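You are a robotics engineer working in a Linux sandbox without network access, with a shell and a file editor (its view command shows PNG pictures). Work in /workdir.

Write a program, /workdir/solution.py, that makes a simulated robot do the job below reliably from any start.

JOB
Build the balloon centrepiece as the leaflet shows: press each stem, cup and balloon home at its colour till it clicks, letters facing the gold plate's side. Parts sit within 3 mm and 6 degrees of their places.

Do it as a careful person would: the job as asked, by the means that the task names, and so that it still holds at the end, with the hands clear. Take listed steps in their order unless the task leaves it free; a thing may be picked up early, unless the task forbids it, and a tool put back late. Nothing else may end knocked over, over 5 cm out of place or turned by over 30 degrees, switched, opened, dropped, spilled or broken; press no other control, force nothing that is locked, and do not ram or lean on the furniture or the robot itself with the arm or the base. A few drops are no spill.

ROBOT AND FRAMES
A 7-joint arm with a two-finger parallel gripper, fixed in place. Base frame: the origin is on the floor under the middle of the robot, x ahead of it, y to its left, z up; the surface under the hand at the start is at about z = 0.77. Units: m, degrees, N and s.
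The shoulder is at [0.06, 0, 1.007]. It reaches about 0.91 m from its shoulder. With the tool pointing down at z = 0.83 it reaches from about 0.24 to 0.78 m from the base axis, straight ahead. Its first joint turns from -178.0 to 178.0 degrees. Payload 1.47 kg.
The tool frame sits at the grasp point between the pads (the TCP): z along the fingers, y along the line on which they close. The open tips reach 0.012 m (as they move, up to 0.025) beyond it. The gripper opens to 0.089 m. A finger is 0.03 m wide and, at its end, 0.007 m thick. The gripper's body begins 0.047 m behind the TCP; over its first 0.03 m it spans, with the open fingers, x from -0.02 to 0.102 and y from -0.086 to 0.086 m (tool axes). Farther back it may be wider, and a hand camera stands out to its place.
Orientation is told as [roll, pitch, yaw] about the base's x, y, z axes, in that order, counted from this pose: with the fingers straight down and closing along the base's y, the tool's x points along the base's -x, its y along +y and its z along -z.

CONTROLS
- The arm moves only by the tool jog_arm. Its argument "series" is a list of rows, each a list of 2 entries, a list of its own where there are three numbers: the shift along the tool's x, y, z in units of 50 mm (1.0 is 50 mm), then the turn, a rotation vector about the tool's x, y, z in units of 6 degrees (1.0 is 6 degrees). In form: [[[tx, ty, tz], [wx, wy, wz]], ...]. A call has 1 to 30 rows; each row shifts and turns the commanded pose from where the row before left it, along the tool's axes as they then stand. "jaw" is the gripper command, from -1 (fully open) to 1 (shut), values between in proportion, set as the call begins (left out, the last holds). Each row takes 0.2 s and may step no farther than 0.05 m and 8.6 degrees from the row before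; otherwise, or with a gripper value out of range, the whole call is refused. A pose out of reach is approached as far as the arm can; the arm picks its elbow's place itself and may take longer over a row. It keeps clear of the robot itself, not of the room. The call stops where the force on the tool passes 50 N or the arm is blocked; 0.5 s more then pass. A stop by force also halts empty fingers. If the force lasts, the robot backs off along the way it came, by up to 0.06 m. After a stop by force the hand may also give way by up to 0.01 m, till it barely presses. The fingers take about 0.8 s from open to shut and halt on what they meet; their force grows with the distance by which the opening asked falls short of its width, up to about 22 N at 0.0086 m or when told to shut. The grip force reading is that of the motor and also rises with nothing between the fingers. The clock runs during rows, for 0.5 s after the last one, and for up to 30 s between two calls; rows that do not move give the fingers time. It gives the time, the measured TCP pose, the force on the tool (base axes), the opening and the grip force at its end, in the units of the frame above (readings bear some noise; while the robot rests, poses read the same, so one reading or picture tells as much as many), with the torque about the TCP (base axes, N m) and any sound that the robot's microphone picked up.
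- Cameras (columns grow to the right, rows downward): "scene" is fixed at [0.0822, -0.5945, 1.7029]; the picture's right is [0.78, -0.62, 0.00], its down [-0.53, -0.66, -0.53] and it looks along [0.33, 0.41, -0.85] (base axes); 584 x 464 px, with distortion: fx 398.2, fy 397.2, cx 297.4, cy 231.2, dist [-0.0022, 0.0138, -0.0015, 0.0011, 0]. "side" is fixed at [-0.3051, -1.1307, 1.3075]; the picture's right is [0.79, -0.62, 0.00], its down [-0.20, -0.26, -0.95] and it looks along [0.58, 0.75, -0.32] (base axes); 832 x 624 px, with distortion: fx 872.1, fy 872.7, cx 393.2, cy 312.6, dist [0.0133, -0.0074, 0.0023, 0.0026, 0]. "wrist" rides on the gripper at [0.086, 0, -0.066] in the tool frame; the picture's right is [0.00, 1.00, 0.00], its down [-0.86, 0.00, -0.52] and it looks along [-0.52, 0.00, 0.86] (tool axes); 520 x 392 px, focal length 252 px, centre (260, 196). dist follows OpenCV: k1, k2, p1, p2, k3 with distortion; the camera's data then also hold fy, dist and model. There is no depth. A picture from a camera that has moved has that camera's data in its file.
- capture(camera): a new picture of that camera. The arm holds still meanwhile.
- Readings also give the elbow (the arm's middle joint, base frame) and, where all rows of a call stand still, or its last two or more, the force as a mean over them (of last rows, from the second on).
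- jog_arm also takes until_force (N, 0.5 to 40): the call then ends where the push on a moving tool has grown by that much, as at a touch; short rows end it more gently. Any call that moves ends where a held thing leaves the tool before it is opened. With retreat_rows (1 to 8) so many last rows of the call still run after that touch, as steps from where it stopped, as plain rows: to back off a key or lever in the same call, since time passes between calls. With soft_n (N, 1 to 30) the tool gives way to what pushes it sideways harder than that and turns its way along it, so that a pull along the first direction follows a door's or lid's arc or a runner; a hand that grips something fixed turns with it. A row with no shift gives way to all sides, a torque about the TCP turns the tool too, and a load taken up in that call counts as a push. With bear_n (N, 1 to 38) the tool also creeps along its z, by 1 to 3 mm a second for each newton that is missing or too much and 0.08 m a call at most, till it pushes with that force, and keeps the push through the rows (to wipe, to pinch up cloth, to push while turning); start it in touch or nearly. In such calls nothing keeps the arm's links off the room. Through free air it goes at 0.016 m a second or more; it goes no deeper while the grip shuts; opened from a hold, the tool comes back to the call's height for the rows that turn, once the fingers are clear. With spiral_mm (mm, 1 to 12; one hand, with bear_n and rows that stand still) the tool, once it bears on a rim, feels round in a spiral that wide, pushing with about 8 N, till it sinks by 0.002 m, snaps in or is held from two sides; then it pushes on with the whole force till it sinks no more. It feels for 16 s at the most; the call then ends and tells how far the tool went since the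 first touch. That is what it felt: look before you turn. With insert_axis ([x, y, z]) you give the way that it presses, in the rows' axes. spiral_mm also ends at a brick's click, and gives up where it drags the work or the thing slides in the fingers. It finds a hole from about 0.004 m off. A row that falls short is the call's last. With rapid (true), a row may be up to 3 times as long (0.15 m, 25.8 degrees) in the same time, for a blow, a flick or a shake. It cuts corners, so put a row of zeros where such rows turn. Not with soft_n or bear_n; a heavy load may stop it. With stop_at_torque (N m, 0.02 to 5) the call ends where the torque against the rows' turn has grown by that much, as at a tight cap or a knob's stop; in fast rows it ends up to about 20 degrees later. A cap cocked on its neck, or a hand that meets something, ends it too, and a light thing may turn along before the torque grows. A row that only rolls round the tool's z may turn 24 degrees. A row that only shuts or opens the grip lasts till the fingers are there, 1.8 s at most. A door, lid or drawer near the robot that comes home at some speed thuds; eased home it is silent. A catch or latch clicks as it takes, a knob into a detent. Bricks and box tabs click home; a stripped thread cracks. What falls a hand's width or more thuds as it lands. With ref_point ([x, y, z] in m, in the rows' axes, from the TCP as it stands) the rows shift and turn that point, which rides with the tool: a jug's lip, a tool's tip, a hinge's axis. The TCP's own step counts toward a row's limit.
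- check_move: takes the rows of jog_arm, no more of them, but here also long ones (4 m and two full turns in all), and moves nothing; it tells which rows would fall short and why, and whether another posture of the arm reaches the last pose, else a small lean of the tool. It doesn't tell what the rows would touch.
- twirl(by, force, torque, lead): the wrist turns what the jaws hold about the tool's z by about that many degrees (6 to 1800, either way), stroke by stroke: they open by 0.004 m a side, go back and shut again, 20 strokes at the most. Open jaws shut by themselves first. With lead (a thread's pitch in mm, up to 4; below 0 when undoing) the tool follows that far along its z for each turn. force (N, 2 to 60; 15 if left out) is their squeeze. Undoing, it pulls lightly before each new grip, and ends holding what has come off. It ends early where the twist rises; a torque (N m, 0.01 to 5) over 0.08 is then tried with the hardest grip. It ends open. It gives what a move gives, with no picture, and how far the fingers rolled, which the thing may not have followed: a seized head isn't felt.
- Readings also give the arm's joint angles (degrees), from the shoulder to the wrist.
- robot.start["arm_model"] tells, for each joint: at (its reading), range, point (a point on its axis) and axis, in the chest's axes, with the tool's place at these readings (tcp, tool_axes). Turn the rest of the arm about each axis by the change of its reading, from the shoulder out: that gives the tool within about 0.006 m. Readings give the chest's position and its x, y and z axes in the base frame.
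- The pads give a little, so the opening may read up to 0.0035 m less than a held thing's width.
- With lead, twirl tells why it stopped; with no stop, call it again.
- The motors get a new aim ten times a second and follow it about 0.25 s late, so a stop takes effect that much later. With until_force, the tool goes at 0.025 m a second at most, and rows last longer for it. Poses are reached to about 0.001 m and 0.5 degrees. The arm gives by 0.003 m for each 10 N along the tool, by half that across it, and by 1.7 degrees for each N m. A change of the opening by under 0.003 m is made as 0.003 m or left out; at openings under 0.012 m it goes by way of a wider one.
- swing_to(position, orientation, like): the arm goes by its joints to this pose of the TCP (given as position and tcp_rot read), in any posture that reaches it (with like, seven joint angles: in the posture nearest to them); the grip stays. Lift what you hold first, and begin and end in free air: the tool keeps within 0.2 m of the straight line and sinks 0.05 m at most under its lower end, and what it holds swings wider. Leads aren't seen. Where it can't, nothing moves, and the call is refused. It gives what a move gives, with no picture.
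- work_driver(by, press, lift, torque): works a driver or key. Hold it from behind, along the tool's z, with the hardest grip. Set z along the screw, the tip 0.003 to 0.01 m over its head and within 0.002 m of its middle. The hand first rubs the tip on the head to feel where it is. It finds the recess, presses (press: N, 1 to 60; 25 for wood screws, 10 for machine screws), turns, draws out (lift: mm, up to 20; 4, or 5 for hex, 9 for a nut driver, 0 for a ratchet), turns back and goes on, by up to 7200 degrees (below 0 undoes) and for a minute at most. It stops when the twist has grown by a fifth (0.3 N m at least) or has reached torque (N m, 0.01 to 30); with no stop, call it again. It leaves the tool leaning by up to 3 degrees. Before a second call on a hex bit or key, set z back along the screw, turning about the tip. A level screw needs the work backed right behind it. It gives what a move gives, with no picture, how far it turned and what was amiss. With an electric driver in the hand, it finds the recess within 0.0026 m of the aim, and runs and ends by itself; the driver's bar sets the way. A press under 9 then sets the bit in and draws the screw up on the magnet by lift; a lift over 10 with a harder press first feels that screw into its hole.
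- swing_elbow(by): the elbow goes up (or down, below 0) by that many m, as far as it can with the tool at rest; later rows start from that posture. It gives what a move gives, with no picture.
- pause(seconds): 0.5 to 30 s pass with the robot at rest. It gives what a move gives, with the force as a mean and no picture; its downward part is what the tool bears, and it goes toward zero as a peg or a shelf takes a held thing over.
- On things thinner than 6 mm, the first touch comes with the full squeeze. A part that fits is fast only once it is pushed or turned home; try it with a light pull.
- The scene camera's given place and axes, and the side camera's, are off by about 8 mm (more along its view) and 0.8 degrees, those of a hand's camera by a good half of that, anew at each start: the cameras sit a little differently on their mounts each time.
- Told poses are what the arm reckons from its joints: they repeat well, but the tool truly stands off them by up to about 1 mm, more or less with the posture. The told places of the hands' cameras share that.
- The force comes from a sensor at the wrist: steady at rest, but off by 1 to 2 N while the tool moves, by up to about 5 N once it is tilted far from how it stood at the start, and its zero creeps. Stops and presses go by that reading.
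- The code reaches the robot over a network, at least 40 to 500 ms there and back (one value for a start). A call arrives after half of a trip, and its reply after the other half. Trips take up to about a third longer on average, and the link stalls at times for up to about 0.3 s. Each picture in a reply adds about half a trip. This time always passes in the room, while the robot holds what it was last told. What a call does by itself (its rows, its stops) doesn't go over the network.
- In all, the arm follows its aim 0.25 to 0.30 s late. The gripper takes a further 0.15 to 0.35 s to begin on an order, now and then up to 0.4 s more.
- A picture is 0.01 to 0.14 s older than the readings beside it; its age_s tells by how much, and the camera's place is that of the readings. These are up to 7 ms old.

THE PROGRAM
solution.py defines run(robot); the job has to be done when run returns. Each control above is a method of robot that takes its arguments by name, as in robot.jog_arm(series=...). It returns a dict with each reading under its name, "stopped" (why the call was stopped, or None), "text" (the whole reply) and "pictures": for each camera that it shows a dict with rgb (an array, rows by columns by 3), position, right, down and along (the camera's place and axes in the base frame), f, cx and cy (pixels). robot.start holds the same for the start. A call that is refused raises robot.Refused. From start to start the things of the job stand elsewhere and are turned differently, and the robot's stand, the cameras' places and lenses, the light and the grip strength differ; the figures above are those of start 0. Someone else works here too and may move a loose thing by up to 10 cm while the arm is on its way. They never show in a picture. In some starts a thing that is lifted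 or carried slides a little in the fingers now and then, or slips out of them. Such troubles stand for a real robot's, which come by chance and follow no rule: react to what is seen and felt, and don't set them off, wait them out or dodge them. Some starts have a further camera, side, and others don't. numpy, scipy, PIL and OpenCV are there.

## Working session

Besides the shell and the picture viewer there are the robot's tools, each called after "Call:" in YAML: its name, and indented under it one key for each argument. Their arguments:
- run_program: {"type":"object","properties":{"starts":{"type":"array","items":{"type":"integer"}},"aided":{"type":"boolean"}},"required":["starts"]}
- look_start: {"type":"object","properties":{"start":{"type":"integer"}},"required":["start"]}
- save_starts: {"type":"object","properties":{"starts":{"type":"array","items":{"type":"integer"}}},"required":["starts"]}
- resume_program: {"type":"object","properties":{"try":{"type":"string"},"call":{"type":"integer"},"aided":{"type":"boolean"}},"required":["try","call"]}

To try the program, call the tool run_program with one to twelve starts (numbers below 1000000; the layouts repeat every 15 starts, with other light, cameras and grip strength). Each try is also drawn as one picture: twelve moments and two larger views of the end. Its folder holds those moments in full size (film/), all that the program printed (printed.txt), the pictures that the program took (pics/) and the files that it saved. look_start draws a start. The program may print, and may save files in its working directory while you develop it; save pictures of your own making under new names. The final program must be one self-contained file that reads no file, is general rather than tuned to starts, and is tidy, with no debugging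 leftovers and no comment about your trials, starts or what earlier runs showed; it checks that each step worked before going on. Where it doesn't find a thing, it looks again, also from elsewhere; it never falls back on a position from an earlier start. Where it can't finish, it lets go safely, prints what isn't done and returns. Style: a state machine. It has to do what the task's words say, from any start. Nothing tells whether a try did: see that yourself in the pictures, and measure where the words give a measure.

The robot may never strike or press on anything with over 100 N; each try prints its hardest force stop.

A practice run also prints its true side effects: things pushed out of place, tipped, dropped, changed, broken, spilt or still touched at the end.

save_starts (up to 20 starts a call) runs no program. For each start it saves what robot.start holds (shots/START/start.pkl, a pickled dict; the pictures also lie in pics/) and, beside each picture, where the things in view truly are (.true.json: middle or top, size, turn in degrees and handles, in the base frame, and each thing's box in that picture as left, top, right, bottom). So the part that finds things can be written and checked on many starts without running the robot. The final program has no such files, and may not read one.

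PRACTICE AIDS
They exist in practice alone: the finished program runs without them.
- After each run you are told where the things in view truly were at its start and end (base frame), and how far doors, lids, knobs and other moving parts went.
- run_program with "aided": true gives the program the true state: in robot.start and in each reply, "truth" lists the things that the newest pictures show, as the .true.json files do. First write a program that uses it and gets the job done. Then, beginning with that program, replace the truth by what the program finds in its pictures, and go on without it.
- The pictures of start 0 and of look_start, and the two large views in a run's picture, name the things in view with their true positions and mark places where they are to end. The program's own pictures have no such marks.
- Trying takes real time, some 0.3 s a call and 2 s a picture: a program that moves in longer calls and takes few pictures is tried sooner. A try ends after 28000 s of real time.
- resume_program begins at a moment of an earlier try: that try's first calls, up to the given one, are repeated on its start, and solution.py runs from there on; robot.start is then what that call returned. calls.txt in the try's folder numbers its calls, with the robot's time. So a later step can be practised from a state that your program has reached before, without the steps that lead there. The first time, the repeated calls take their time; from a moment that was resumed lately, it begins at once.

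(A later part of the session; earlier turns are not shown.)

```bash
cd /workdir && ls && wc -l src/* && cat build.sh
```

```text
__pycache__
build.sh
cal0.py
colstat.py
dev.py
devlog.py
dv.py
ed.py
he0.npy
lib0.py
mont.py
ortho.py
pics
runs
shots
solution.py
src
start0
tmp
   105 src/10_base.py
    84 src/20_parts.py
    53 src/22_part.py
   240 src/30_vision.py
   208 src/35_room.py
   184 src/40_find.py
   176 src/45_arm.py
   428 src/50_plan.py
   486 src/70_job.py
  1964 total
#!/bin/sh
# ./build.sh -> dev.py ; ./build.sh log -> solution.py with logging ; ./build.sh final -> clean solution.py
cd /workdir; cat src/[0-9]*.py > dev.py
[ "$1" = log ] && cat dev.py devlog.py > solution.py
[ "$1" = final ] && cp dev.py solution.py
python3 -m pyflakes dev.py 2>/dev/null; python3 -c "import dev"
```

```bash
cd /workdir && cat src/70_job.py
```

```text
# ---------------------------------------------------------------------------------------------------
# Moving about and looking
# ---------------------------------------------------------------------------------------------------

def eye(distance, tilt, bearing=180):
    """An offset from what is looked at: so many degrees from straight above, toward this bearing."""
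    return distance * (turn(UP, bearing * DEG) @ turn(EY, tilt * DEG))[:3, 2]


def yaw_of(part, weight):
    """How far a set balloon's face is turned from the weight's long side."""
    across = (inverse(weight) @ part.pose)[:3, 1]
    return np.arctan(-across[0] / across[1])


class Worker:
    """The robot together with what it knows of the table."""

    def __init__(self, robot):
        self.hand, self.arm = Hand(robot), Arm(robot.start)
        self.camera, self.room = Camera(), Room()
        self.camera.room = self.room
        self.parts = [Part(kind, colour) for kind in Kind for colour in range(5)]
        self.planner = Planner(self.arm, self.room, self.parts)
        self.part = self.grasp = None

    def bulk(self):
        """The hand's opening, the balls of what it holds, and the parts that are no obstacles."""
        if self.grasp:
            return self.grasp.width, self.part.balls_at(inverse(self.grasp.tool)), [self.part]
        return round(np.clip(self.hand.width, 0, WIDE_OPEN), 3), None, []

    def travel(self, goal):
        """Swings to a posture along a free route, in pieces that keep near to straight lines."""
        path = self.planner.route(self.hand.joints, goal, *self.bulk())
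        if path is None:
            raise Setback("there is no free route")
        pieces = list(zip(path, path[1:]))
        while pieces:
            start, end = pieces.pop(0)
            tools = self.arm.chain(np.linspace(start, end, 9))[0]
            places = tools[:, :3, 3]
            if (np.abs(end - start).max() > 100 * DEG or places[:, 2].min() < places[[0, -1], 2].min() - 0.03
                    or norm(places - np.linspace(places[0], places[-1], 9), axis=1).max() > 0.12):
                pieces[:0] = [(start, (start + end) / 2), ((start + end) / 2, end)]
            else:
                self.hand.swing(tools[-1], end)
                self.follow_load()

    def follow_load(self):
        """Keeps a held part's pose up to date, and notices when the part is gone."""
        if self.grasp:
            if self.hand.width < self.grasp.width * 0.6 - MM:
                self.grasp = None
                raise Setback(f"the {self.part.name} has slipped out")
            self.part.pose = self.hand.pose @ inverse(self.grasp.tool)

    def view(self):
        fingers = [moved(self.hand.pose, corners) for corners in Gripper(self.bulk()[0]).fingers]
        return View(self.hand.picture(), self.camera, fingers)

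    def look(self, target, *wishes):
        """Views of a point, each from about the wished offset and with the wished roll of the camera."""
        views = []
        if not self.grasp and self.hand.width < 0.08 and self.planner.gaps(
                self.hand.pose[None], WIDE_OPEN, self.planner.balls()).min() > 5 * MM:
            self.hand.jaws(WIDE_OPEN)
        for wish, roll in wishes:
            posture = self.planner.viewpoint(np.asarray(target, float), wish, roll, self.hand.joints, *self.bulk())
            if posture is not None:
                self.travel(posture)
                views.append(self.view())
        return views

    def overview(self):
        """Views of the whole table from high up."""
        sides = np.array([0.36, 0.12, -0.12, -0.36]) * (1 if self.hand.pose[1, 3] > 0 else -1)
        return [view for side, tilt in zip(sides, (12, 5, 14, 12))
                for view in self.look([0.45 + 0.45 * np.tan(tilt * DEG), side, self.room.table], (eye(0.46, tilt), 0))]

    def look_around(self, target, distance):
        bearing = np.arctan2(target[1], target[0]) / DEG + 180
        return self.look(target, *[(eye(distance, tilt, bearing + aside), None)
                                   for tilt, aside in ((35, 75), (40, 0), (35, -75), (8, 180))])

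    def assembly(self):
        """The shape of the weight's discs with the stems and cups that are home."""
        return Shape(DISCS.pieces + [(moved(part.home, corners), colour) for part in self.parts
                                     if part.mounted and part.kind is not Kind.BALLOON for corners, colour in part.shape.pieces])

    def fit_weight(self, views, guess, doubt):
        """Refits the weight, and with it the parts on it; tells whether the views show it there."""
        others = [(part, part.pose) for part in self.parts
                  if part.pose is not None and (part.kind is Kind.BALLOON or not part.mounted)]
        covariance = spread([doubt, doubt, 0.3 * MM], [0.0005, 0.0005, doubt / 0.2])
        weight, _, share = fit(self.assembly(), guess, covariance, [view.without(others) for view in views], doubt + 2 * MM)
        if share > 0.5:
            for part in self.parts:
                if part.mounted:
                    part.pose = weight @ inverse(self.room.weight) @ part.pose
            self.room.place_weight(weight)
        return share > 0.5

    def find_weight(self):
        """Looks for the weight around where it was."""
        views = self.look(self.room.weight[:3, 3], (eye(0.32, 40), None), (eye(0.4, 25, 120), None))
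        if not self.fit_weight(views, self.room.weight, 2 * MM):
            guess = spot_weight(views + self.overview(), self.room.weight[2, 3])
            if guess is None or not self.fit_weight(views, guess, 5 * MM):
                raise Setback("the weight is not to be seen")

    def recheck(self, part, views):
        """Refits a loose part in new views, and forgets its pose if they show that it is gone."""
        T, covariance, share = resting(part, part.pose, part.covariance + spread(1.5 * MM, 3 * DEG), views, self.room)
        in_frame, in_sight, matched = sum(equations(part.shape, T, view, 0)[2] for view in views)[:3]
        if share > 0.6:
            part.pose, part.covariance = T, covariance
        elif in_sight > max(0.6 * in_frame, 30) and matched < 0.4 * in_sight:
            part.forget()
        return share > 0.6

    def search(self, views, low, high, least):
        """Takes up the missing parts that the views show, with at least this share matched, within a box."""
        missing = [part for part in self.parts if part.pose is None]
        known = [part for part in self.parts if part.pose is not None]
        low, high = np.r_[low[:2], self.room.table + 2 * MM], np.r_[high[:2], self.room.table + 0.16]
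        for part, (T, covariance, share) in find_parts(missing, known, views, low, high, self.room).items():
            part.pose, part.covariance = T, covariance
            if share < least:
                part.forget()

    def search_near(self, place, least):
        views = self.look_around(place, 0.22)
        for part in self.planner.loose():
            if norm(part.pose[:3, 3] - place) < 0.2:
                self.recheck(part, views)
        self.search(views, place - 0.2, place + 0.2, least)

    def hiding_places(self, part):
        """Places to look for a missing part: where it last was, where its colour shows, and then all over."""
        if part.last_place is not None:
            yield np.r_[part.last_place[:2], self.room.table + 0.02]
        views, low, step = self.overview(), np.r_[TABLE_LOW, self.room.table + 2 * MM], 4 * MM
        known = [(other, other.pose) for other in self.parts if other.pose is not None]
        shares = colour_shares(views, [unexplained(view, self.room, known) for view in views], low,
                               np.r_[(TABLE_HIGH - TABLE_LOW) / step, 30].astype(int), step)
        for places in itertools.islice(clumps(part, shares[part.colour], low, step, self.room), 3):
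            yield places.mean(0)
        yield from (rack[:3, 3] + UP * 0.02 for rack in self.room.racks)
        yield from grid([self.room.front + 0.14, self.room.back - 0.16],
                        np.linspace(self.room.right + 0.12, self.room.left, 4), [self.room.table + 0.02])

    def look_in_hand(self, view):
        """Measures how the held part sits between the pads; tells whether it could."""
        part, contact = self.part, self.grasp.contact
        adjoint = np.kron(np.eye(2), contact[:3, :3])
        adjoint[:3, 3:] = np.cross(contact[:3, 3], contact[:3, :3].T).T
        guess, firm = self.hand.pose @ inverse(self.grasp.tool), self.grasp.width < 0.02

        def fitted(slide, pivot, doubt):
            covariance = spread([doubt, 0.5 * MM, doubt], [0.01 if firm else 0.04, doubt * 30, 0.01 if firm else 0.04])
            start = guess @ contact @ shift(slide) @ turn(EY, pivot * DEG) @ inverse(contact)
            return fit(part.shape, start, adjoint @ covariance @ adjoint.T, [view], 2 * doubt)

        best = fitted(np.zeros(3), 0, 1.5 * MM)
        if best[2] < 0.85:
            downward = unit(-(guess @ contact)[2, :3] * [1, 0, 1])
            slipped = max((fitted(downward * slide, pivot, 4 * MM) for slide in (0, 7 * MM) for pivot in (0, -12, 12, -25, 25)),
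                          key=lambda result: result[2])
            best = slipped if slipped[2] > best[2] + 0.07 else best
        if best[2] > 0.5:
            part.pose = best[0]
            tool = inverse(part.pose) @ self.hand.pose
            self.grasp = dataclasses.replace(self.grasp, tool=tool, contact=pose(tool[:3, :3], contact[:3, 3]))
        return best[2] > 0.5

    def close_on(self, tool, width):
        """Goes in gently to a pose and shuts the fingers on something of this width."""
        self.hand.settle(backed(tool, 0.02), until_force=5)
        if self.hand.glide(tool, stride=2 * MM, until_force=4) > 3.5 * MM:
            raise Setback(f"something is in the way to the {self.part.name}")
        if self.hand.stopped:
            self.hand.glide(raised(self.hand.pose, 0.6 * MM))
        self.hand.jaws(0)
        if abs(self.hand.width - width) > 3 * MM:
            raise Setback(f"the {self.part.name} is not between the pads as it should be")

    def let_go(self, opening):
        self.grasp = None
        self.hand.jaws(opening)
        self.hand.glide(backed(self.hand.pose), stride=8 * MM)

    def insert(self, seat, shifts):
        """Lowers the held part into its hole, trying it at each small shift; tells whether it went in."""
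        hand, part = self.hand, self.part
        for aside in shifts:
            tool = shift(aside) @ seat @ self.grasp.tool
            above = raised(tool, part.depth + 4 * MM)
            hand.settle(raised(hand.pose, max(above[2, 3] - hand.pose[2, 3], 0)), above, stride=5 * MM)
            hand.glide(raised(tool, -3 * MM), stride=MM, until_force=3)
            self.follow_load()
            if not hand.stopped:
                return False
            if hand.pose[2, 3] - tool[2, 3] < 5.5 * MM:
                return True
        return False

    def twist(self, part, angle):
        """Turns a set balloon about its peg."""
        plan = self.planner.twisting(part, angle, self.hand.joints)
        if plan is None:
            raise Setback(f"the {part.name} cannot be turned")
        tool, grasps, posture = plan
        self.hand.jaws(grasps.opening)
        self.travel(posture)
        self.close_on(tool, grasps.width)
        turns = part.pose @ turn(UP, np.linspace(0, angle, int(abs(angle) / (15 * DEG)) + 2)[1:]) @ inverse(part.pose)
        self.hand.glide(*(turns @ self.hand.pose))
        part.pose = turns[-1] @ part.pose
        self.let_go(grasps.opening)

    def measure_set(self, part, views):
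        """Refits a part that stands in its place; tells whether the views show it there."""
        T, _, share = fit(part.shape, part.pose, spread(2 * MM, np.array([2, 2, 12]) * DEG), views, 6 * MM)
        if share > 0.5:
            part.pose = T
        return share > 0.5

    def is_set(self, part):
        """Whether a part stands in its hole, pressed or not."""
        between = inverse(self.room.weight @ part.home) @ part.pose
        return norm(between[:2, 3]) < 8 * MM and abs(between[2, 3]) < 12 * MM and between[2, 2] > 0.97


# ---------------------------------------------------------------------------------------------------
# The job
# ---------------------------------------------------------------------------------------------------

LEAFLET_STEPS = ((Kind.STEM, range(5)), (Kind.CUP, range(5)), (Kind.BALLOON, (PINK, BLUE)),
                 (Kind.BALLOON, (ORANGE, PURPLE)), (Kind.BALLOON, (TEAL,)))
MOST_FAILURES, MOST_STATES = 9, 400


class State(enum.Enum):
    SURVEY, CHOOSE, FIND, PICK, SEAT, PARK, ALIGN, PRESS, INSPECT, RECOVER, GIVE_UP, DONE = range(12)


class Job(Worker):
    """The state machine.  Each state is the method of its name, and gives the next state."""

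    def __init__(self, robot):
        super().__init__(robot)
        self.move, self.surveyed, self.setbacks = None, False, 0

    def run(self):
        state = State.SURVEY
        for count in itertools.count():
            if state is State.DONE:
                return
            try:
                state = getattr(self, state.name.lower())() if count != MOST_STATES else State.GIVE_UP
            except (Setback, self.hand.robot.Refused) as trouble:
                print(f"{state.name.lower()}: {trouble}")
                self.setbacks += 1
                state = State.DONE if state is State.GIVE_UP else State.RECOVER if self.setbacks < 50 else State.GIVE_UP

    def survey(self):
        """Finds the weight, calibrates the camera on it, and maps the table and the parts."""
        hand, room = self.hand, self.room
        hand.glide(raised(hand.pose, max(room.table + 0.35 - hand.pose[2, 3], 0)), jaw=-1)
        high = self.overview()
        weight = spot_weight(high, room.table + WEIGHT_SIZE[2])
        if weight is None:
            raise Setback("the weight is not to be seen")
        doubt = spread([0.02, 0.02, 0.002], [0.001, 0.001, 0.05])
        weight, = calibrate(self.camera, [(DISCS, weight, doubt)], high, 0.014)
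        balance_white(self.camera, weight, high)
        room.place_weight(weight)
        plan = Map(high, room.table + 3 * MM)
        room.find_racks(plan)
        room.find_bounds(plan)
        room.keep_above(0.165)
        first = np.sign(hand.pose[1, 3])
        racks = sorted((rack[:3, 3] + UP * 0.02 for rack in room.racks), key=lambda place: -first * place[1])
        views = high + self.look_around(racks[0], 0.27)
        views += self.look(weight[:3, 3], (eye(0.3, 35, 90 * first), -np.pi / 2 * first), (eye(0.27, 5), -np.pi / 2 * first),
                           (eye(0.28, 30), 0), (eye(0.27, 5), np.pi / 2 * first), (eye(0.3, 35, -90 * first), np.pi / 2 * first))
        views += self.look_around(racks[1], 0.27)
        if not self.fit_weight(views[-6:], weight, 8 * MM):
            raise Setback("the weight has moved")
        weight, = calibrate(self.camera, [(DISCS, weight, doubt)], views, 0.01)
        balance_white(self.camera, weight, views)
        room.table = weight[2, 3] - WEIGHT_SIZE[2]
        room.place_weight(weight)
        if not (room.find_racks(Map(views, room.table + 4 * MM)) and room.find_bounds(Map(high, room.table + 2 * MM))):
            raise Setback("the racks or the leaflet are not to be seen")
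        self.search(views, TABLE_LOW, TABLE_HIGH, 0.76)
        self.surveyed = True
        return State.CHOOSE

    def choose(self):
        """Takes the next part of the leaflet's current step, or one that is in its way."""
        steps = ([part for part in self.parts if part.kind is kind and part.colour in colours and not part.mounted]
                 for kind, colours in LEAFLET_STEPS)
        wanted = next(filter(None, steps), None)
        if not wanted:
            return State.INSPECT
        for self.part in self.parts:
            if self.part.pose is None and (self.part in wanted or not self.part.searches):
                return State.FIND
        self.room.keep_above(0)
        for self.part in wanted:
            if self.is_set(self.part):
                return State.ALIGN
        self.move = self.planner.next_move(wanted, self.hand.joints)
        if self.move.part is None:
            raise Setback(f"the hand cannot get at the {self.part.name}")
        self.part = self.move.part
        return State.PICK

    def find(self):
        part = self.part
        part.searches += 1
        for tried, place in enumerate(self.hiding_places(part)):
            self.search_near(place, max(0.7 - 0.04 * tried, 0.6))
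            if part.pose is not None:
                return State.CHOOSE
        part.failures += 3
        raise Setback(f"the {part.name} is not to be found")

    def pick(self):
        hand, part, grasp, planned = self.hand, self.part, self.move.grasp, self.move.rest
        if self.planner.gaps(hand.pose[None], grasp.opening, self.planner.balls()).min() > 3 * MM:
            hand.jaws(grasp.opening)
        self.travel(self.move.posture)
        if abs(hand.width - grasp.opening) > 2 * MM:
            hand.jaws(grasp.opening)
        part.pose, views = planned, [self.view()]
        for other in self.planner.loose(part):
            if norm(other.pose[:3, 3] - planned[:3, 3]) < 0.11:
                self.recheck(other, views)
        if not self.recheck(part, views):
            self.search_near(planned[:3, 3], 0.65)
            if part.pose is None or norm(part.pose[:3, 3] - planned[:3, 3]) > 3 * MM:
                return State.CHOOSE
            self.travel(self.move.posture)
            hand.jaws(grasp.opening)
        change = offset(planned @ grasp.contact, part.pose @ grasp.contact)
        if norm(change[:3]) > 4 * MM or norm(change[3:]) > 8 * DEG:
            return State.CHOOSE
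        tool = part.pose @ grasp.tool
        lowest = [moved(T, Gripper(grasp.width).points)[:, 2].min() for T in (planned @ grasp.tool, tool)]
        self.close_on(raised(tool, max(lowest[0] - lowest[1] - 0.5 * MM, 0)), grasp.width)
        tool = inverse(part.pose) @ hand.pose
        self.grasp = dataclasses.replace(grasp, tool=tool @ shift(EY * (inverse(tool) @ grasp.contact)[1, 3]))
        hand.glide(self.planner.lifting(part, self.grasp), stride=5 * MM)
        self.follow_load()
        return State.SEAT if self.move.direct else State.PARK

    def seat(self):
        """Carries the held part over its hole, measures both, and sets it in."""
        hand, part = self.hand, self.part
        for attempt in range(4):
            plan = self.planner.setting(part, self.grasp, hand.joints)
            if plan is None:
                return State.PARK
            self.travel(plan[1])
            seat, view = inverse(self.room.weight) @ plan[0], self.view()
            planned = self.grasp.tool
            self.look_in_hand(view)
            if not self.fit_weight([view], self.room.weight, 1.5 * MM):
                self.find_weight()
                continue
            if norm(offset(planned, self.grasp.tool) * [1, 1, 1, 0.04, 0.04, 0.04]) > 4 * MM:
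                continue
            along = unit(np.cross(hand.pose[:3, 1], UP))
            shifts = np.array([[0, 0], [1, 0], [-1, 0], [0, 1], [0, -1], [2, 0], [-2, 0]]) * (1.8 + 0.4 * attempt) * MM
            if self.insert(self.room.weight @ seat, shifts @ [along, np.cross(UP, along)]):
                part.pose = self.room.weight @ seat
                self.let_go(self.grasp.opening)
                return State.ALIGN
            hand.glide(raised(hand.pose, part.depth + 8 * MM), stride=5 * MM)
        part.failures += 1
        return State.PARK

    def park(self):
        """Lays the held part down on free table."""
        part = self.part
        part.parkings += 1
        self.look_in_hand(self.view())
        plan = self.planner.parking(part, self.grasp, self.hand.joints)
        if plan is None:
            raise Setback(f"there is nowhere to lay the {part.name}")
        self.travel(plan[1])
        self.hand.glide(raised(plan[0] @ self.grasp.tool, -MM), stride=1.5 * MM, until_force=3)
        self.follow_load()
        self.let_go(self.grasp.opening)
        place = part.pose[:3, 3]
        part.covariance = spread(3 * MM, 10 * DEG)
        self.search_near(place, 0.65)
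        return State.CHOOSE

    def align(self):
        """Turns a set balloon till its letter faces the weight's long side."""
        part = self.part
        for _ in range(4 if part.kind is Kind.BALLOON else 0):
            views = self.look(part.pose[:3, 3], (eye(0.2, 20), None))
            self.fit_weight(views, self.room.weight, MM)
            if not (self.measure_set(part, views) and self.is_set(part)):
                raise Setback(f"the {part.name} does not stand in its cup")
            yaw = yaw_of(part, self.room.weight)
            if abs(yaw) < 2.5 * DEG:
                break
            self.twist(part, -yaw)
        return State.INSPECT if part.mounted else State.PRESS

    def press(self):
        """Presses the set part with the fingertips till it clicks."""
        hand, part = self.hand, self.part
        home = self.room.weight @ part.home
        part.pose = aimed(UP, part.pose[:3, 1], home[:3, 3])
        plan = self.planner.pressing(part, hand.joints)
        if plan is None:
            raise Setback(f"the {part.name} cannot be pressed")
        tool, opening, posture = plan
        hand.jaws(opening)
        self.travel(posture)
        hand.settle(raised(tool, 0.016), until_force=5)
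        clicks = hand.clicks
        for force, depth in ((18, 0.011), (12, 0.016)):
            hand.glide(raised(tool, -depth), stride=MM, until_force=force)
            touched, height = hand.stopped, hand.pose[2, 3] - tool[2, 3]
            if hand.clicks > clicks or not touched:
                break
        hand.glide(raised(hand.pose, 0.012), backed(raised(tool, 0.005), 0.05), stride=0.01)
        if hand.clicks == clicks and not (touched and abs(height) < 2.5 * MM and part.failures > 1):
            raise Setback(f"the {part.name} has not clicked")
        part.mounted = True
        print(f"{part.name} is home")
        return State.CHOOSE

    def inspect(self):
        """Checks that every part stands in its place, and that every letter faces the right way."""
        middle = self.room.weight[:3, 3] + UP * 0.12
        views = self.look(middle, (eye(0.27, 55), None), (eye(0.26, 25, 130), None), (eye(0.26, 25, 230), None))
        self.fit_weight(views, self.room.weight, MM)
        for self.part in self.parts:
            if self.part.kind is Kind.BALLOON and self.part.failures < MOST_FAILURES:
                if not self.measure_set(self.part, views) or abs(yaw_of(self.part, self.room.weight)) > 3.5 * DEG:
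                    self.part.failures += 3
                    return State.ALIGN
        print("The centrepiece is built.")
        return State.DONE

    def recover(self):
        """Gets the hand clear after a setback, and looks again at what it was working on."""
        hand, part = self.hand, self.part
        if not self.surveyed:
            return State.SURVEY if self.setbacks < 4 else State.GIVE_UP
        part.failures += 1
        if part.failures > MOST_FAILURES:
            return State.GIVE_UP
        if self.grasp:
            hand.glide(raised(hand.pose, 0.03), until_force=8)
            self.follow_load()
            return State.SEAT if self.move.direct and part.failures % 3 else State.PARK
        if self.planner.gaps(hand.pose[None], self.bulk()[0], self.planner.balls()).min() < 0.01:
            self.let_go(min(hand.width + 0.01, WIDE_OPEN))
        if part.pose is not None and not part.mounted:
            part.covariance = spread(2 * MM, 5 * DEG)
            self.search_near(part.pose[:3, 3], 0.65)
        return State.CHOOSE

    def give_up(self):
        left = [part.name for part in self.parts if not part.mounted]
        print("Not done:", ", ".join(left) or "the check of the finished piece")
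        if self.grasp:
            self.park()
        self.hand.glide(raised(self.hand.pose, 0.05), until_force=8)
        return State.DONE


def run(robot):
    Job(robot).run()
```

```bash
cd /workdir && cat src/10_base.py src/20_parts.py src/22_part.py src/45_arm.py
```

```text
"""Builds the balloon centrepiece: five stems, five cups and five balloons, each pressed home at its colour.

Everything is found with the wrist camera by fitting the parts' outlines to its pictures.  Grasps and
paths are chosen against a model of the arm and of the things on the table, and a state machine takes
each part through picking, seating, pressing and checking.  Lengths are in metres, angles in radians,
and poses are 4 x 4 matrices.
"""
import copy
import dataclasses
import enum
import functools
import heapq
import itertools

import cv2
import numpy as np
from numpy.linalg import norm
from scipy import ndimage
from scipy.spatial.distance import cdist
from scipy.spatial.transform import Rotation

# ---------------------------------------------------------------------------------------------------
# Geometry
# ---------------------------------------------------------------------------------------------------

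MM, DEG = 0.001, np.pi / 180
EX, EY, UP = np.eye(3)


def unit(v):
    v = np.asarray(v, float)
    return v / np.maximum(norm(v, axis=-1, keepdims=True), 1e-12)


def pose(rotation=np.eye(3), place=(0, 0, 0)):
    rotation, place = np.asarray(rotation, float), np.asarray(place, float)
    T = np.zeros(np.broadcast_shapes(rotation.shape[:-2], place.shape[:-1]) + (4, 4))
    T[..., :3, :3], T[..., :3, 3], T[..., 3, 3] = rotation, place, 1
    return T


def shift(place):
    return pose(place=place)


def turn(axis, angle=1.0):
    vector = np.asarray(axis, float) * np.asarray(angle, float)[..., None]
    return pose(Rotation.from_rotvec(vector.reshape(-1, 3)).as_matrix().reshape(vector.shape + (3,)))


def aimed(z, y, place=(0, 0, 0)):
    """The pose whose z axis is z and whose y axis lies as near to y as it can."""
    z = unit(z)
    x = unit(np.cross(y, z))
    return pose(np.stack(np.broadcast_arrays(x, np.cross(z, x), z), -1), place)


def inverse(T):
    back = np.swapaxes(T[..., :3, :3], -1, -2)
    return pose(back, -(back @ T[..., :3, 3:])[..., 0])


def moved(T, points):
    return points @ np.swapaxes(T[..., :3, :3], -1, -2) + T[..., None, :3, 3]


def rotvec(T):
    return Rotation.from_matrix(T[..., :3, :3]).as_rotvec()


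def nudged(T, step):
    """T after a shift and a turn (six numbers) in its own axes."""
    return T @ shift(step[:3]) @ turn(step[3:])


def offset(T, other):
    """The step that nudges T to the other pose."""
    between = inverse(T) @ other
    return np.r_[between[:3, 3], rotvec(between)]


def angle_between(a, b):
    return np.arccos(np.clip(np.sum(unit(a) * unit(b), -1), -1, 1))


def circle(count):
    angles = np.arange(count) * 2 * np.pi / count
    return np.c_[np.cos(angles), np.sin(angles), np.zeros(count)]


def directions(count):
    """Unit vectors spread evenly over the sphere."""
    z = 1 - (2 * np.arange(count) + 1) / count
    angles = np.arange(count) * np.pi * (3 - np.sqrt(5))
    return np.c_[np.sqrt(1 - z * z) * np.cos(angles), np.sqrt(1 - z * z) * np.sin(angles), z]


def grid(*axes):
    return np.stack(np.meshgrid(*axes, indexing="ij"), -1).reshape(-1, len(axes))


def spread(place, angle):
    """The covariance of a pose with these standard deviations."""
    return np.diag(np.r_[np.ones(3) * place, np.ones(3) * angle] ** 2)


# ---------------------------------------------------------------------------------------------------
# The kit.  A part's z axis runs from its foot to its top, and its origin is the middle of a stem, of a
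# cup's rim or of a balloon's body.  A balloon is thin along its y axis.  The weight's origin is the
# middle of its top, and its x axis runs from the pink hole to the blue one.
# ---------------------------------------------------------------------------------------------------

PINK, ORANGE, TEAL, PURPLE, BLUE, WHITE, DARK, OTHER = range(8)
COLOURS = ("pink", "orange", "teal", "purple", "blue")
WEIGHT_SIZE = np.array([0.36, 0.072, 0.034])
HOLE_PITCH, DISC_RADIUS = 0.078, 0.0137
STEM_LENGTHS = (0.055, 0.100, 0.145, 0.100, 0.055)
LENS = np.array([0.0421, 0.018, 0.0421])
STROKE = 6.6 * MM
BOWL = [(-15, -20), (-15, 19.5), (1, 19.5), (9, 17), (12, 9), (9, 1.2), (1, -1.5), (-15, -1.5)]
LETTERS = ([BOWL],
           [[(-14.3, -19.7), (0, 20), (14.3, -19.7)], [(-9.8, -7.3), (9.8, -7.3)]],
           [BOWL, [(-2, -1.5), (14, -19.7)]],
           [[(-16, 19.5), (16, 19.5)], [(0, 19.5), (0, -20)]],
           [[(-14.3, 19.3), (0, -0.5), (14.3, 19.3)], [(0, -0.5), (0, -20)]])


def rings(*profile):
    """The corners of a convex turned piece, from (height, radius) pairs in millimetres."""
    return np.vstack([circle(32) * radius * 1.003 + UP * height for height, radius in profile]) * MM


def on_faces(flat):
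    """Points of a drawing as they lie on a balloon's two faces."""
    bulge = LENS[1] * np.sqrt(1 - np.sum(flat ** 2, 1) / LENS[0] ** 2) + 0.2 * MM
    front = np.c_[flat[:, 0], -bulge, flat[:, 1]]
    return np.vstack([front, front * [-1, -1, 1]])


def letter_edges(lines):
    """Points on the edges of a letter's strokes, a step along each edge, and a step out of the stroke."""
    strokes = [np.array(ends) * MM for line in lines for ends in zip(line, line[1:])]
    found = []
    for index, (a, b) in enumerate(strokes):
        left = unit(b - a)[::-1] * [-1, 1] * STROKE / 2
        corners = [a + left, b + left, b - left, a - left, a + left]
        for start, end in zip(corners, corners[1:]):
            count, along = int(norm(end - start) / (2.1 * MM)), unit(end - start)
            points = start + np.outer(np.arange(count) + 0.5, end - start) / count
            beyond = points + along[::-1] * [-1, 1] * 1.5 * MM
            keep = np.ones(count, bool)
            for c, d in strokes[:index] + strokes[index + 1:]:
                nearest = c + np.outer(np.clip((beyond - c) @ (d - c) / norm(d - c) ** 2, 0, 1), d - c)
                keep &= norm(beyond - nearest, axis=1) > STROKE / 2 + 0.8 * MM
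            found.append(np.c_[points, points + along * 0.3 * MM, beyond][keep])
    found = np.vstack(found)
    return on_faces(found[:, :2]), on_faces(found[:, 2:4]), on_faces(found[:, 4:])


class Shape:
    """Convex pieces with their colours; a balloon also has a lens of some colour, with a letter on it."""

    def __init__(self, pieces, lens=None, letter=None):
        self.pieces, self.lens, self.letter = pieces, lens, letter


def stem_shape(colour):
    top = STEM_LENGTHS[colour] / 2 / MM
    return Shape([(rings((-top, 2.7), (1.5 - top, 3.6), (15 - top, 3.6)), colour),
                  (rings((15 - top, 7.4), (19.5 - top, 7.4)), colour),
                  (rings((19.5 - top, 5), (top - 1.5, 5), (top, 4)), colour)])


def cup_shape(colour):
    return Shape([(rings((-36.1, 8.65), (-11, 8.85)), colour),
                  (rings((-11, 8.85), (-1.1, 14.1), (0, 14.1)), colour)])


def balloon_shape(colour):
    return Shape([(rings((-66, 2.7), (-64.5, 3.7), (-46, 3.7)), WHITE),
                  (rings((-46, 3.9), (-41, 4.6)), colour)], colour, letter_edges(LETTERS[colour]))


def hole(colour):
    return EX * (colour - 2) * HOLE_PITCH


DISCS = Shape([(rings((0, DISC_RADIUS / MM)) + hole(colour), colour) for colour in range(5)])


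class Kind(enum.Enum):
    STEM, CUP, BALLOON = range(3)


class Part:
    """A stem, cup or balloon: its shape, its place on the weight, and where it is believed to be."""

    def __init__(self, kind, colour):
        self.kind, self.colour = kind, colour
        self.name = f"{COLOURS[colour]} {kind.name.lower()}"
        self.pose = self.covariance = self.last_place = None
        self.mounted = False
        self.failures = self.parkings = self.searches = 0
        length = STEM_LENGTHS[colour]
        stem_top = length - 0.015
        if kind is Kind.STEM:
            self.shape, self.foot, self.top = stem_shape(colour), -length / 2, length / 2
            self.depth, height = 0.015, stem_top - length / 2
            heights = np.linspace(self.foot + 0.004, self.top - 0.005, int(length / 0.005))
            radii = np.interp(heights - self.foot, [0.012, 0.016, 0.019, 0.023], [0.0037, 0.0075, 0.0075, 0.005])
            self.balls = np.c_[np.outer(heights, UP), radii]
        elif kind is Kind.CUP:
            self.shape, self.foot, self.top = cup_shape(colour), -0.036, 0.0
            self.depth, height = 0.012, stem_top + 0.024
            self.balls = np.vstack([np.c_[np.outer([-0.0275, -0.022, -0.0165, -0.011], UP), np.full(4, 0.009)],
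                                    np.c_[circle(12) * 0.0105 - UP * 0.003, np.full(12, 0.0037)]])
        else:
            self.shape, self.foot, self.top = balloon_shape(colour), -0.066, LENS[2]
            self.depth, height = 0.020, stem_top + 0.024 + 0.046
            rounds = [np.c_[circle(count)[:, [0, 2, 1]] * ring, np.full(count, radius)] for count, ring, radius in
                      ((1, 0, 0.018), (7, 0.014, 0.017), (14, 0.026, 0.0133), (24, 0.034, 0.0084))]
            self.balls = np.vstack(rounds + [np.c_[np.outer([-0.046, -0.054, -0.062], UP), np.full(3, 0.004)]])
        self.corners = np.vstack([corners for corners, _ in self.shape.pieces]
                                 + ([directions(120) * LENS] if kind is Kind.BALLOON else []))
        self.middle = UP * (self.foot / 2 if kind is Kind.CUP else 0)
        self.home = shift(hole(colour) + UP * height)

    def forget(self):
        self.last_place, self.pose, self.searches = self.pose[:3, 3], None, 0

    def balls_at(self, T):
        """Balls (x, y, z, radius) that fill the part."""
        centres = moved(T, self.balls[:, :3])
        return np.concatenate([centres, np.broadcast_to(self.balls[:, 3:], centres.shape[:-1] + (1,))], -1)

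    def distance(self, points, T):
        balls = self.balls_at(T)
        return np.min(norm(points[:, None] - balls[:, :3], axis=-1) - balls[:, 3], axis=1)

    def flipped(self, T):
        return T @ shift(self.middle) @ turn(EX, np.pi) @ shift(-self.middle)



# ---------------------------------------------------------------------------------------------------
# The robot
# ---------------------------------------------------------------------------------------------------

WIDE_OPEN = 0.0889
TOOL_DOWN = turn(EY, np.pi)
CAMERA = aimed([-0.517, 0, 0.856], [-0.856, 0, -0.517], [0.086, 0, -0.066])
STILL = [[0, 0, 0], [0, 0, 0]]


class Setback(Exception):
    """A step did not go as planned."""


def fingertip(width):
    """How far the fingertips reach beyond the TCP."""
    return np.sqrt(0.055 ** 2 - (width / 2 - 0.009) ** 2) - 0.0299


def edge_points(T, half, spacing):
    """Points along the edges of a box."""
    points = grid(*(np.linspace(-1, 1, int(2 * size / spacing) + 2) for size in half))
    return moved(T, points[np.sum(np.abs(points) == 1, 1) > 1] * half)


@functools.lru_cache(None)
class Gripper:
    """The hand at one opening, in the tool's frame: boxes for one half of it, and points on the whole."""

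    def __init__(self, width):
        tip, inner = fingertip(width), width / 2
        finger = [box((-0.015, inner, tip - 0.042), (0.015, inner + 0.007, tip)),
                  box((-0.015, -0.006, -0.06), (0.015, 0, 0), shift([0, inner + 0.007, tip]) @ turn(EX, 25 * DEG)),
                  box((-0.015, inner + 0.004, tip - 0.07), (0.015, inner + 0.02, tip - 0.028))]
        linkage = box((-0.02, inner + 0.003, -0.1), (0.02, inner + 0.042, tip - 0.05))
        body = [box((-0.024, -0.05, -0.075), (0.024, 0.05, -0.047)), box((-0.04, -0.052, -0.16), (0.04, 0.052, -0.07)),
                box((-0.051, -0.03, -0.125), (-0.03, 0.03, -0.078)), box((0, -0.012, -0.13), (0.09, 0.012, -0.06)),
                box((0.068, -0.015, -0.085), (0.104, 0.015, -0.047))]
        self.boxes = Boxes(finger + [linkage] + body)
        depths = np.array([0, 0.004, 0.008, 0.013, 0.02, 0.03, 0.042])
        side = [grid(np.linspace(-0.015, 0.015, 6), [inner, inner + 0.007], [tip])]
        side += [grid([-0.015, 0.015], [inner, inner + 0.007 + depth * 0.467], [tip - depth]) for depth in depths[1:]]
        side = np.vstack(side)
        self.fingers = [corners * [1, sign, 1] for corners in (side, edge_points(*linkage, 1)) for sign in (1, -1)]
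        self.points = np.vstack(self.fingers + [edge_points(*piece, 0.05) for piece in body])

    def gap(self, tools, balls):
        """The least distance between the hand, at each of these poses, and some balls."""
        local = moved(inverse(tools), balls[:, :3])
        local[..., 1] = np.abs(local[..., 1])
        return np.min(self.boxes.distance(local) - balls[:, 3], -1, initial=1)


class Arm:
    """The arm's kinematics, for many postures at once."""

    SEEDS = np.radians([[0, 0, 0, 90, 0, 70, 0], [0, 0, 0, 90, 70, 60, 0], [0, 0, 0, 90, -70, 60, 0],
                        [0, 0, 0, 50, 0, -30, 0]])
    # Each ball: the joint it is measured from, the joint along whose axis, how far, and its radius.
    BALLS = [(1, 2, 0.1, 0.07), (1, 2, 0.2, 0.07), (3, 3, 0.06, 0.065), (3, 3, -0.06, 0.065), (5, 4, -0.28, 0.055),
             (5, 4, -0.21, 0.055), (5, 4, -0.14, 0.055), (5, 4, -0.07, 0.062), (5, 5, 0.04, 0.055),
             (5, 5, -0.04, 0.055), (6, 6, -0.095, 0.055), (6, 6, -0.05, 0.046), (6, 6, -0.01, 0.046)]
    RADII = np.array(BALLS)[:, 3]

    def __init__(self, start):
        model, chest = start["arm_model"], pose(np.transpose(start["chest axes"]), start["chest position"])
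        self.at = np.radians(model["at"])
        self.low, self.high = np.radians(model["range"]).T
        self.points, self.axes = moved(chest, np.array(model["point"])), unit(model["axis"]) @ chest[:3, :3].T
        self.tool = chest @ aimed(model["tool_axes"][2], model["tool_axes"][1], model["tcp"])
        self.twists = np.zeros((7, 4, 4))
        self.twists[:, :3, :3] = np.cross(np.eye(3), self.axes[:, None])
        self.twists[:, :3, 3] = np.cross(self.points, self.axes)

    def chain(self, q):
        """The tool's pose, and each joint's place and axis."""
        angles = (q - self.at)[..., None, None]
        steps = np.eye(4) + np.sin(angles) * self.twists + (1 - np.cos(angles)) * (self.twists @ self.twists)
        links = np.stack(list(itertools.accumulate(np.moveaxis(steps, -3, 0), np.matmul)), -3)
        points = moved(links, self.points[:, None])[..., 0, :]
        return links[..., -1, :, :] @ self.tool, points, (links[..., :3, :3] @ self.axes[..., None])[..., 0]

    def linearise(self, q, targets):
        tools, points, axes = self.chain(q)
        error = np.c_[targets[:, :3, 3] - tools[:, :3, 3], 0.3 * rotvec(targets @ inverse(tools))]
        return np.concatenate([np.cross(axes, tools[:, None, :3, 3] - points), 0.3 * axes], -1), error

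    def solve(self, targets, q, rounds=12, easing=0):
        """Postures near to q that reach the targets, and whether they do.  The first rounds ease the joints."""
        for index in range(rounds):
            columns, error = self.linearise(q, targets)
            limits = np.maximum(self.low + 0.4 - q, 0) + np.minimum(self.high - 0.4 - q, 0)
            wish = (0.5 * limits - q * [0, 0, 0.3, 0, 0.05, 0, 0]) * (index < easing)
            error -= (wish[:, None] @ columns)[:, 0]
            damping = 1e-4 + 0.05 * np.sum(error ** 2, 1)[:, None, None]
            step = wish + (columns @ np.linalg.solve(columns.swapaxes(1, 2) @ columns + damping * np.eye(6),
                                                     error[..., None]))[..., 0]
            step *= 0.5 / np.maximum(np.abs(step).max(1, keepdims=True), 0.5)
            q = np.clip(q + step, self.low + 4 * DEG, self.high - 4 * DEG)
        return q, norm(self.linearise(q, targets)[1], axis=1) < 0.3 * MM

    def seeds(self, targets):
        """Postures, for each target, from which to solve for it."""
        q = np.tile(self.SEEDS, (len(targets), 1, 1))
        wrists = targets[:, :3, 3] - 0.2 * targets[:, :3, 2] - self.points[0]
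        q[..., 0] = np.arctan2(wrists[:, 1], wrists[:, 0])[:, None]
        left = inverse(self.chain(q)[0]) @ targets[:, None]
        q[..., 6] = np.arctan2(left[..., 1, 0] - left[..., 0, 1], left[..., 0, 0] + left[..., 1, 1])
        return q

    def body(self, q):
        """The middles of balls that fill the arm, and how far the hand stays from the robot's trunk."""
        tools, points, axes = self.chain(q)
        arm = np.stack([points[:, joint] + axes[:, axis] * along for joint, axis, along, _ in self.BALLS], 1)
        hand = moved(tools, np.array([[0, 0, -0.09], [0.07, 0, -0.07], [0, 0, 0]]))
        trunk = np.concatenate([points[:, :1] - np.outer([0, 0.1, 0.2], UP), arm[:, :1]], 1)
        far = np.concatenate([arm[:, -5:], hand], 1)
        return arm, norm(far[:, :, None] - trunk[:, None], axis=-1).min((1, 2)) - 0.135

    def strain(self, q, targets):
        """A cost for being near to a joint's limit or a singular posture, or for having the elbow aside."""
        least = np.linalg.svd(self.linearise(q, targets)[0], compute_uv=False)[:, -1]
        margins = np.minimum(q - self.low, self.high - q)
        return (np.sum(np.maximum(1 - margins / (20 * DEG), 0) ** 2, 1) + 3 * np.maximum(1 - least / 0.08, 0) ** 2
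                + 0.15 * q[:, 2] ** 2 + 0.03 * q[:, 4] ** 2)


class Hand:
    """Commands the robot and keeps its latest readings."""

    def __init__(self, robot):
        self.robot = robot
        self.clicks = 0
        self.read(robot.start)

    def read(self, reply):
        self.pose = pose(Rotation.from_euler("xyz", reply["tcp_rot"], degrees=True).as_matrix(),
                         reply["position"]) @ TOOL_DOWN
        self.joints, self.width = np.radians(reply["joint angles"]), reply["width"]
        self.force, self.stopped = np.array(reply["force"]), reply["stopped"]
        self.clicks += any(word in str(reply.get("heard")) for word in ("snap", "click"))

    def jaws(self, width):
        self.read(self.robot.jog_arm(series=[STILL], jaw=float(np.clip(1 - 2 * width / WIDE_OPEN, -1, 1))))

    def glide(self, *targets, stride=0.025, **options):
        """Moves the tool along straight lines, until something stops it; tells how far short it ends."""
        rows = []
        for origin, target in zip((self.pose, *targets), targets):
            step = offset(origin, target)
            count = int(np.clip(np.ceil(max(norm(step[:3]) / stride, norm(step[3:]) / (5 * DEG))), 1, 28 // len(targets)))
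            rows += [[(step[:3] @ turn(step[3:], row / count)[:3, :3] / count / 0.05).tolist(),
                      (step[3:] / count / (6 * DEG)).tolist()] for row in range(count)]
        self.read(self.robot.jog_arm(series=rows + [STILL, STILL], **options))
        return norm(self.pose[:3, 3] - targets[-1][:3, 3])

    def settle(self, *targets, **options):
        """Brings the tool to a free pose exactly."""
        miss = self.glide(*targets, **options)
        for _ in range(2):
            if not self.stopped and miss > 0.4 * MM:
                miss = self.glide(targets[-1], **options)
        if miss > 3 * MM:
            raise Setback(f"the hand ended {miss / MM:.0f} mm short ({self.stopped})")

    def swing(self, target, joints):
        angles = Rotation.from_matrix((target @ TOOL_DOWN)[:3, :3]).as_euler("xyz", degrees=True)
        self.read(self.robot.swing_to(position=target[:3, 3].tolist(), orientation=angles.tolist(),
                                      like=np.degrees(joints).tolist()))
        if self.stopped:
            raise Setback(f"a swing was stopped ({self.stopped})")

    def picture(self):
        return self.robot.capture(camera="wrist")["pictures"]["wrist"]
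```

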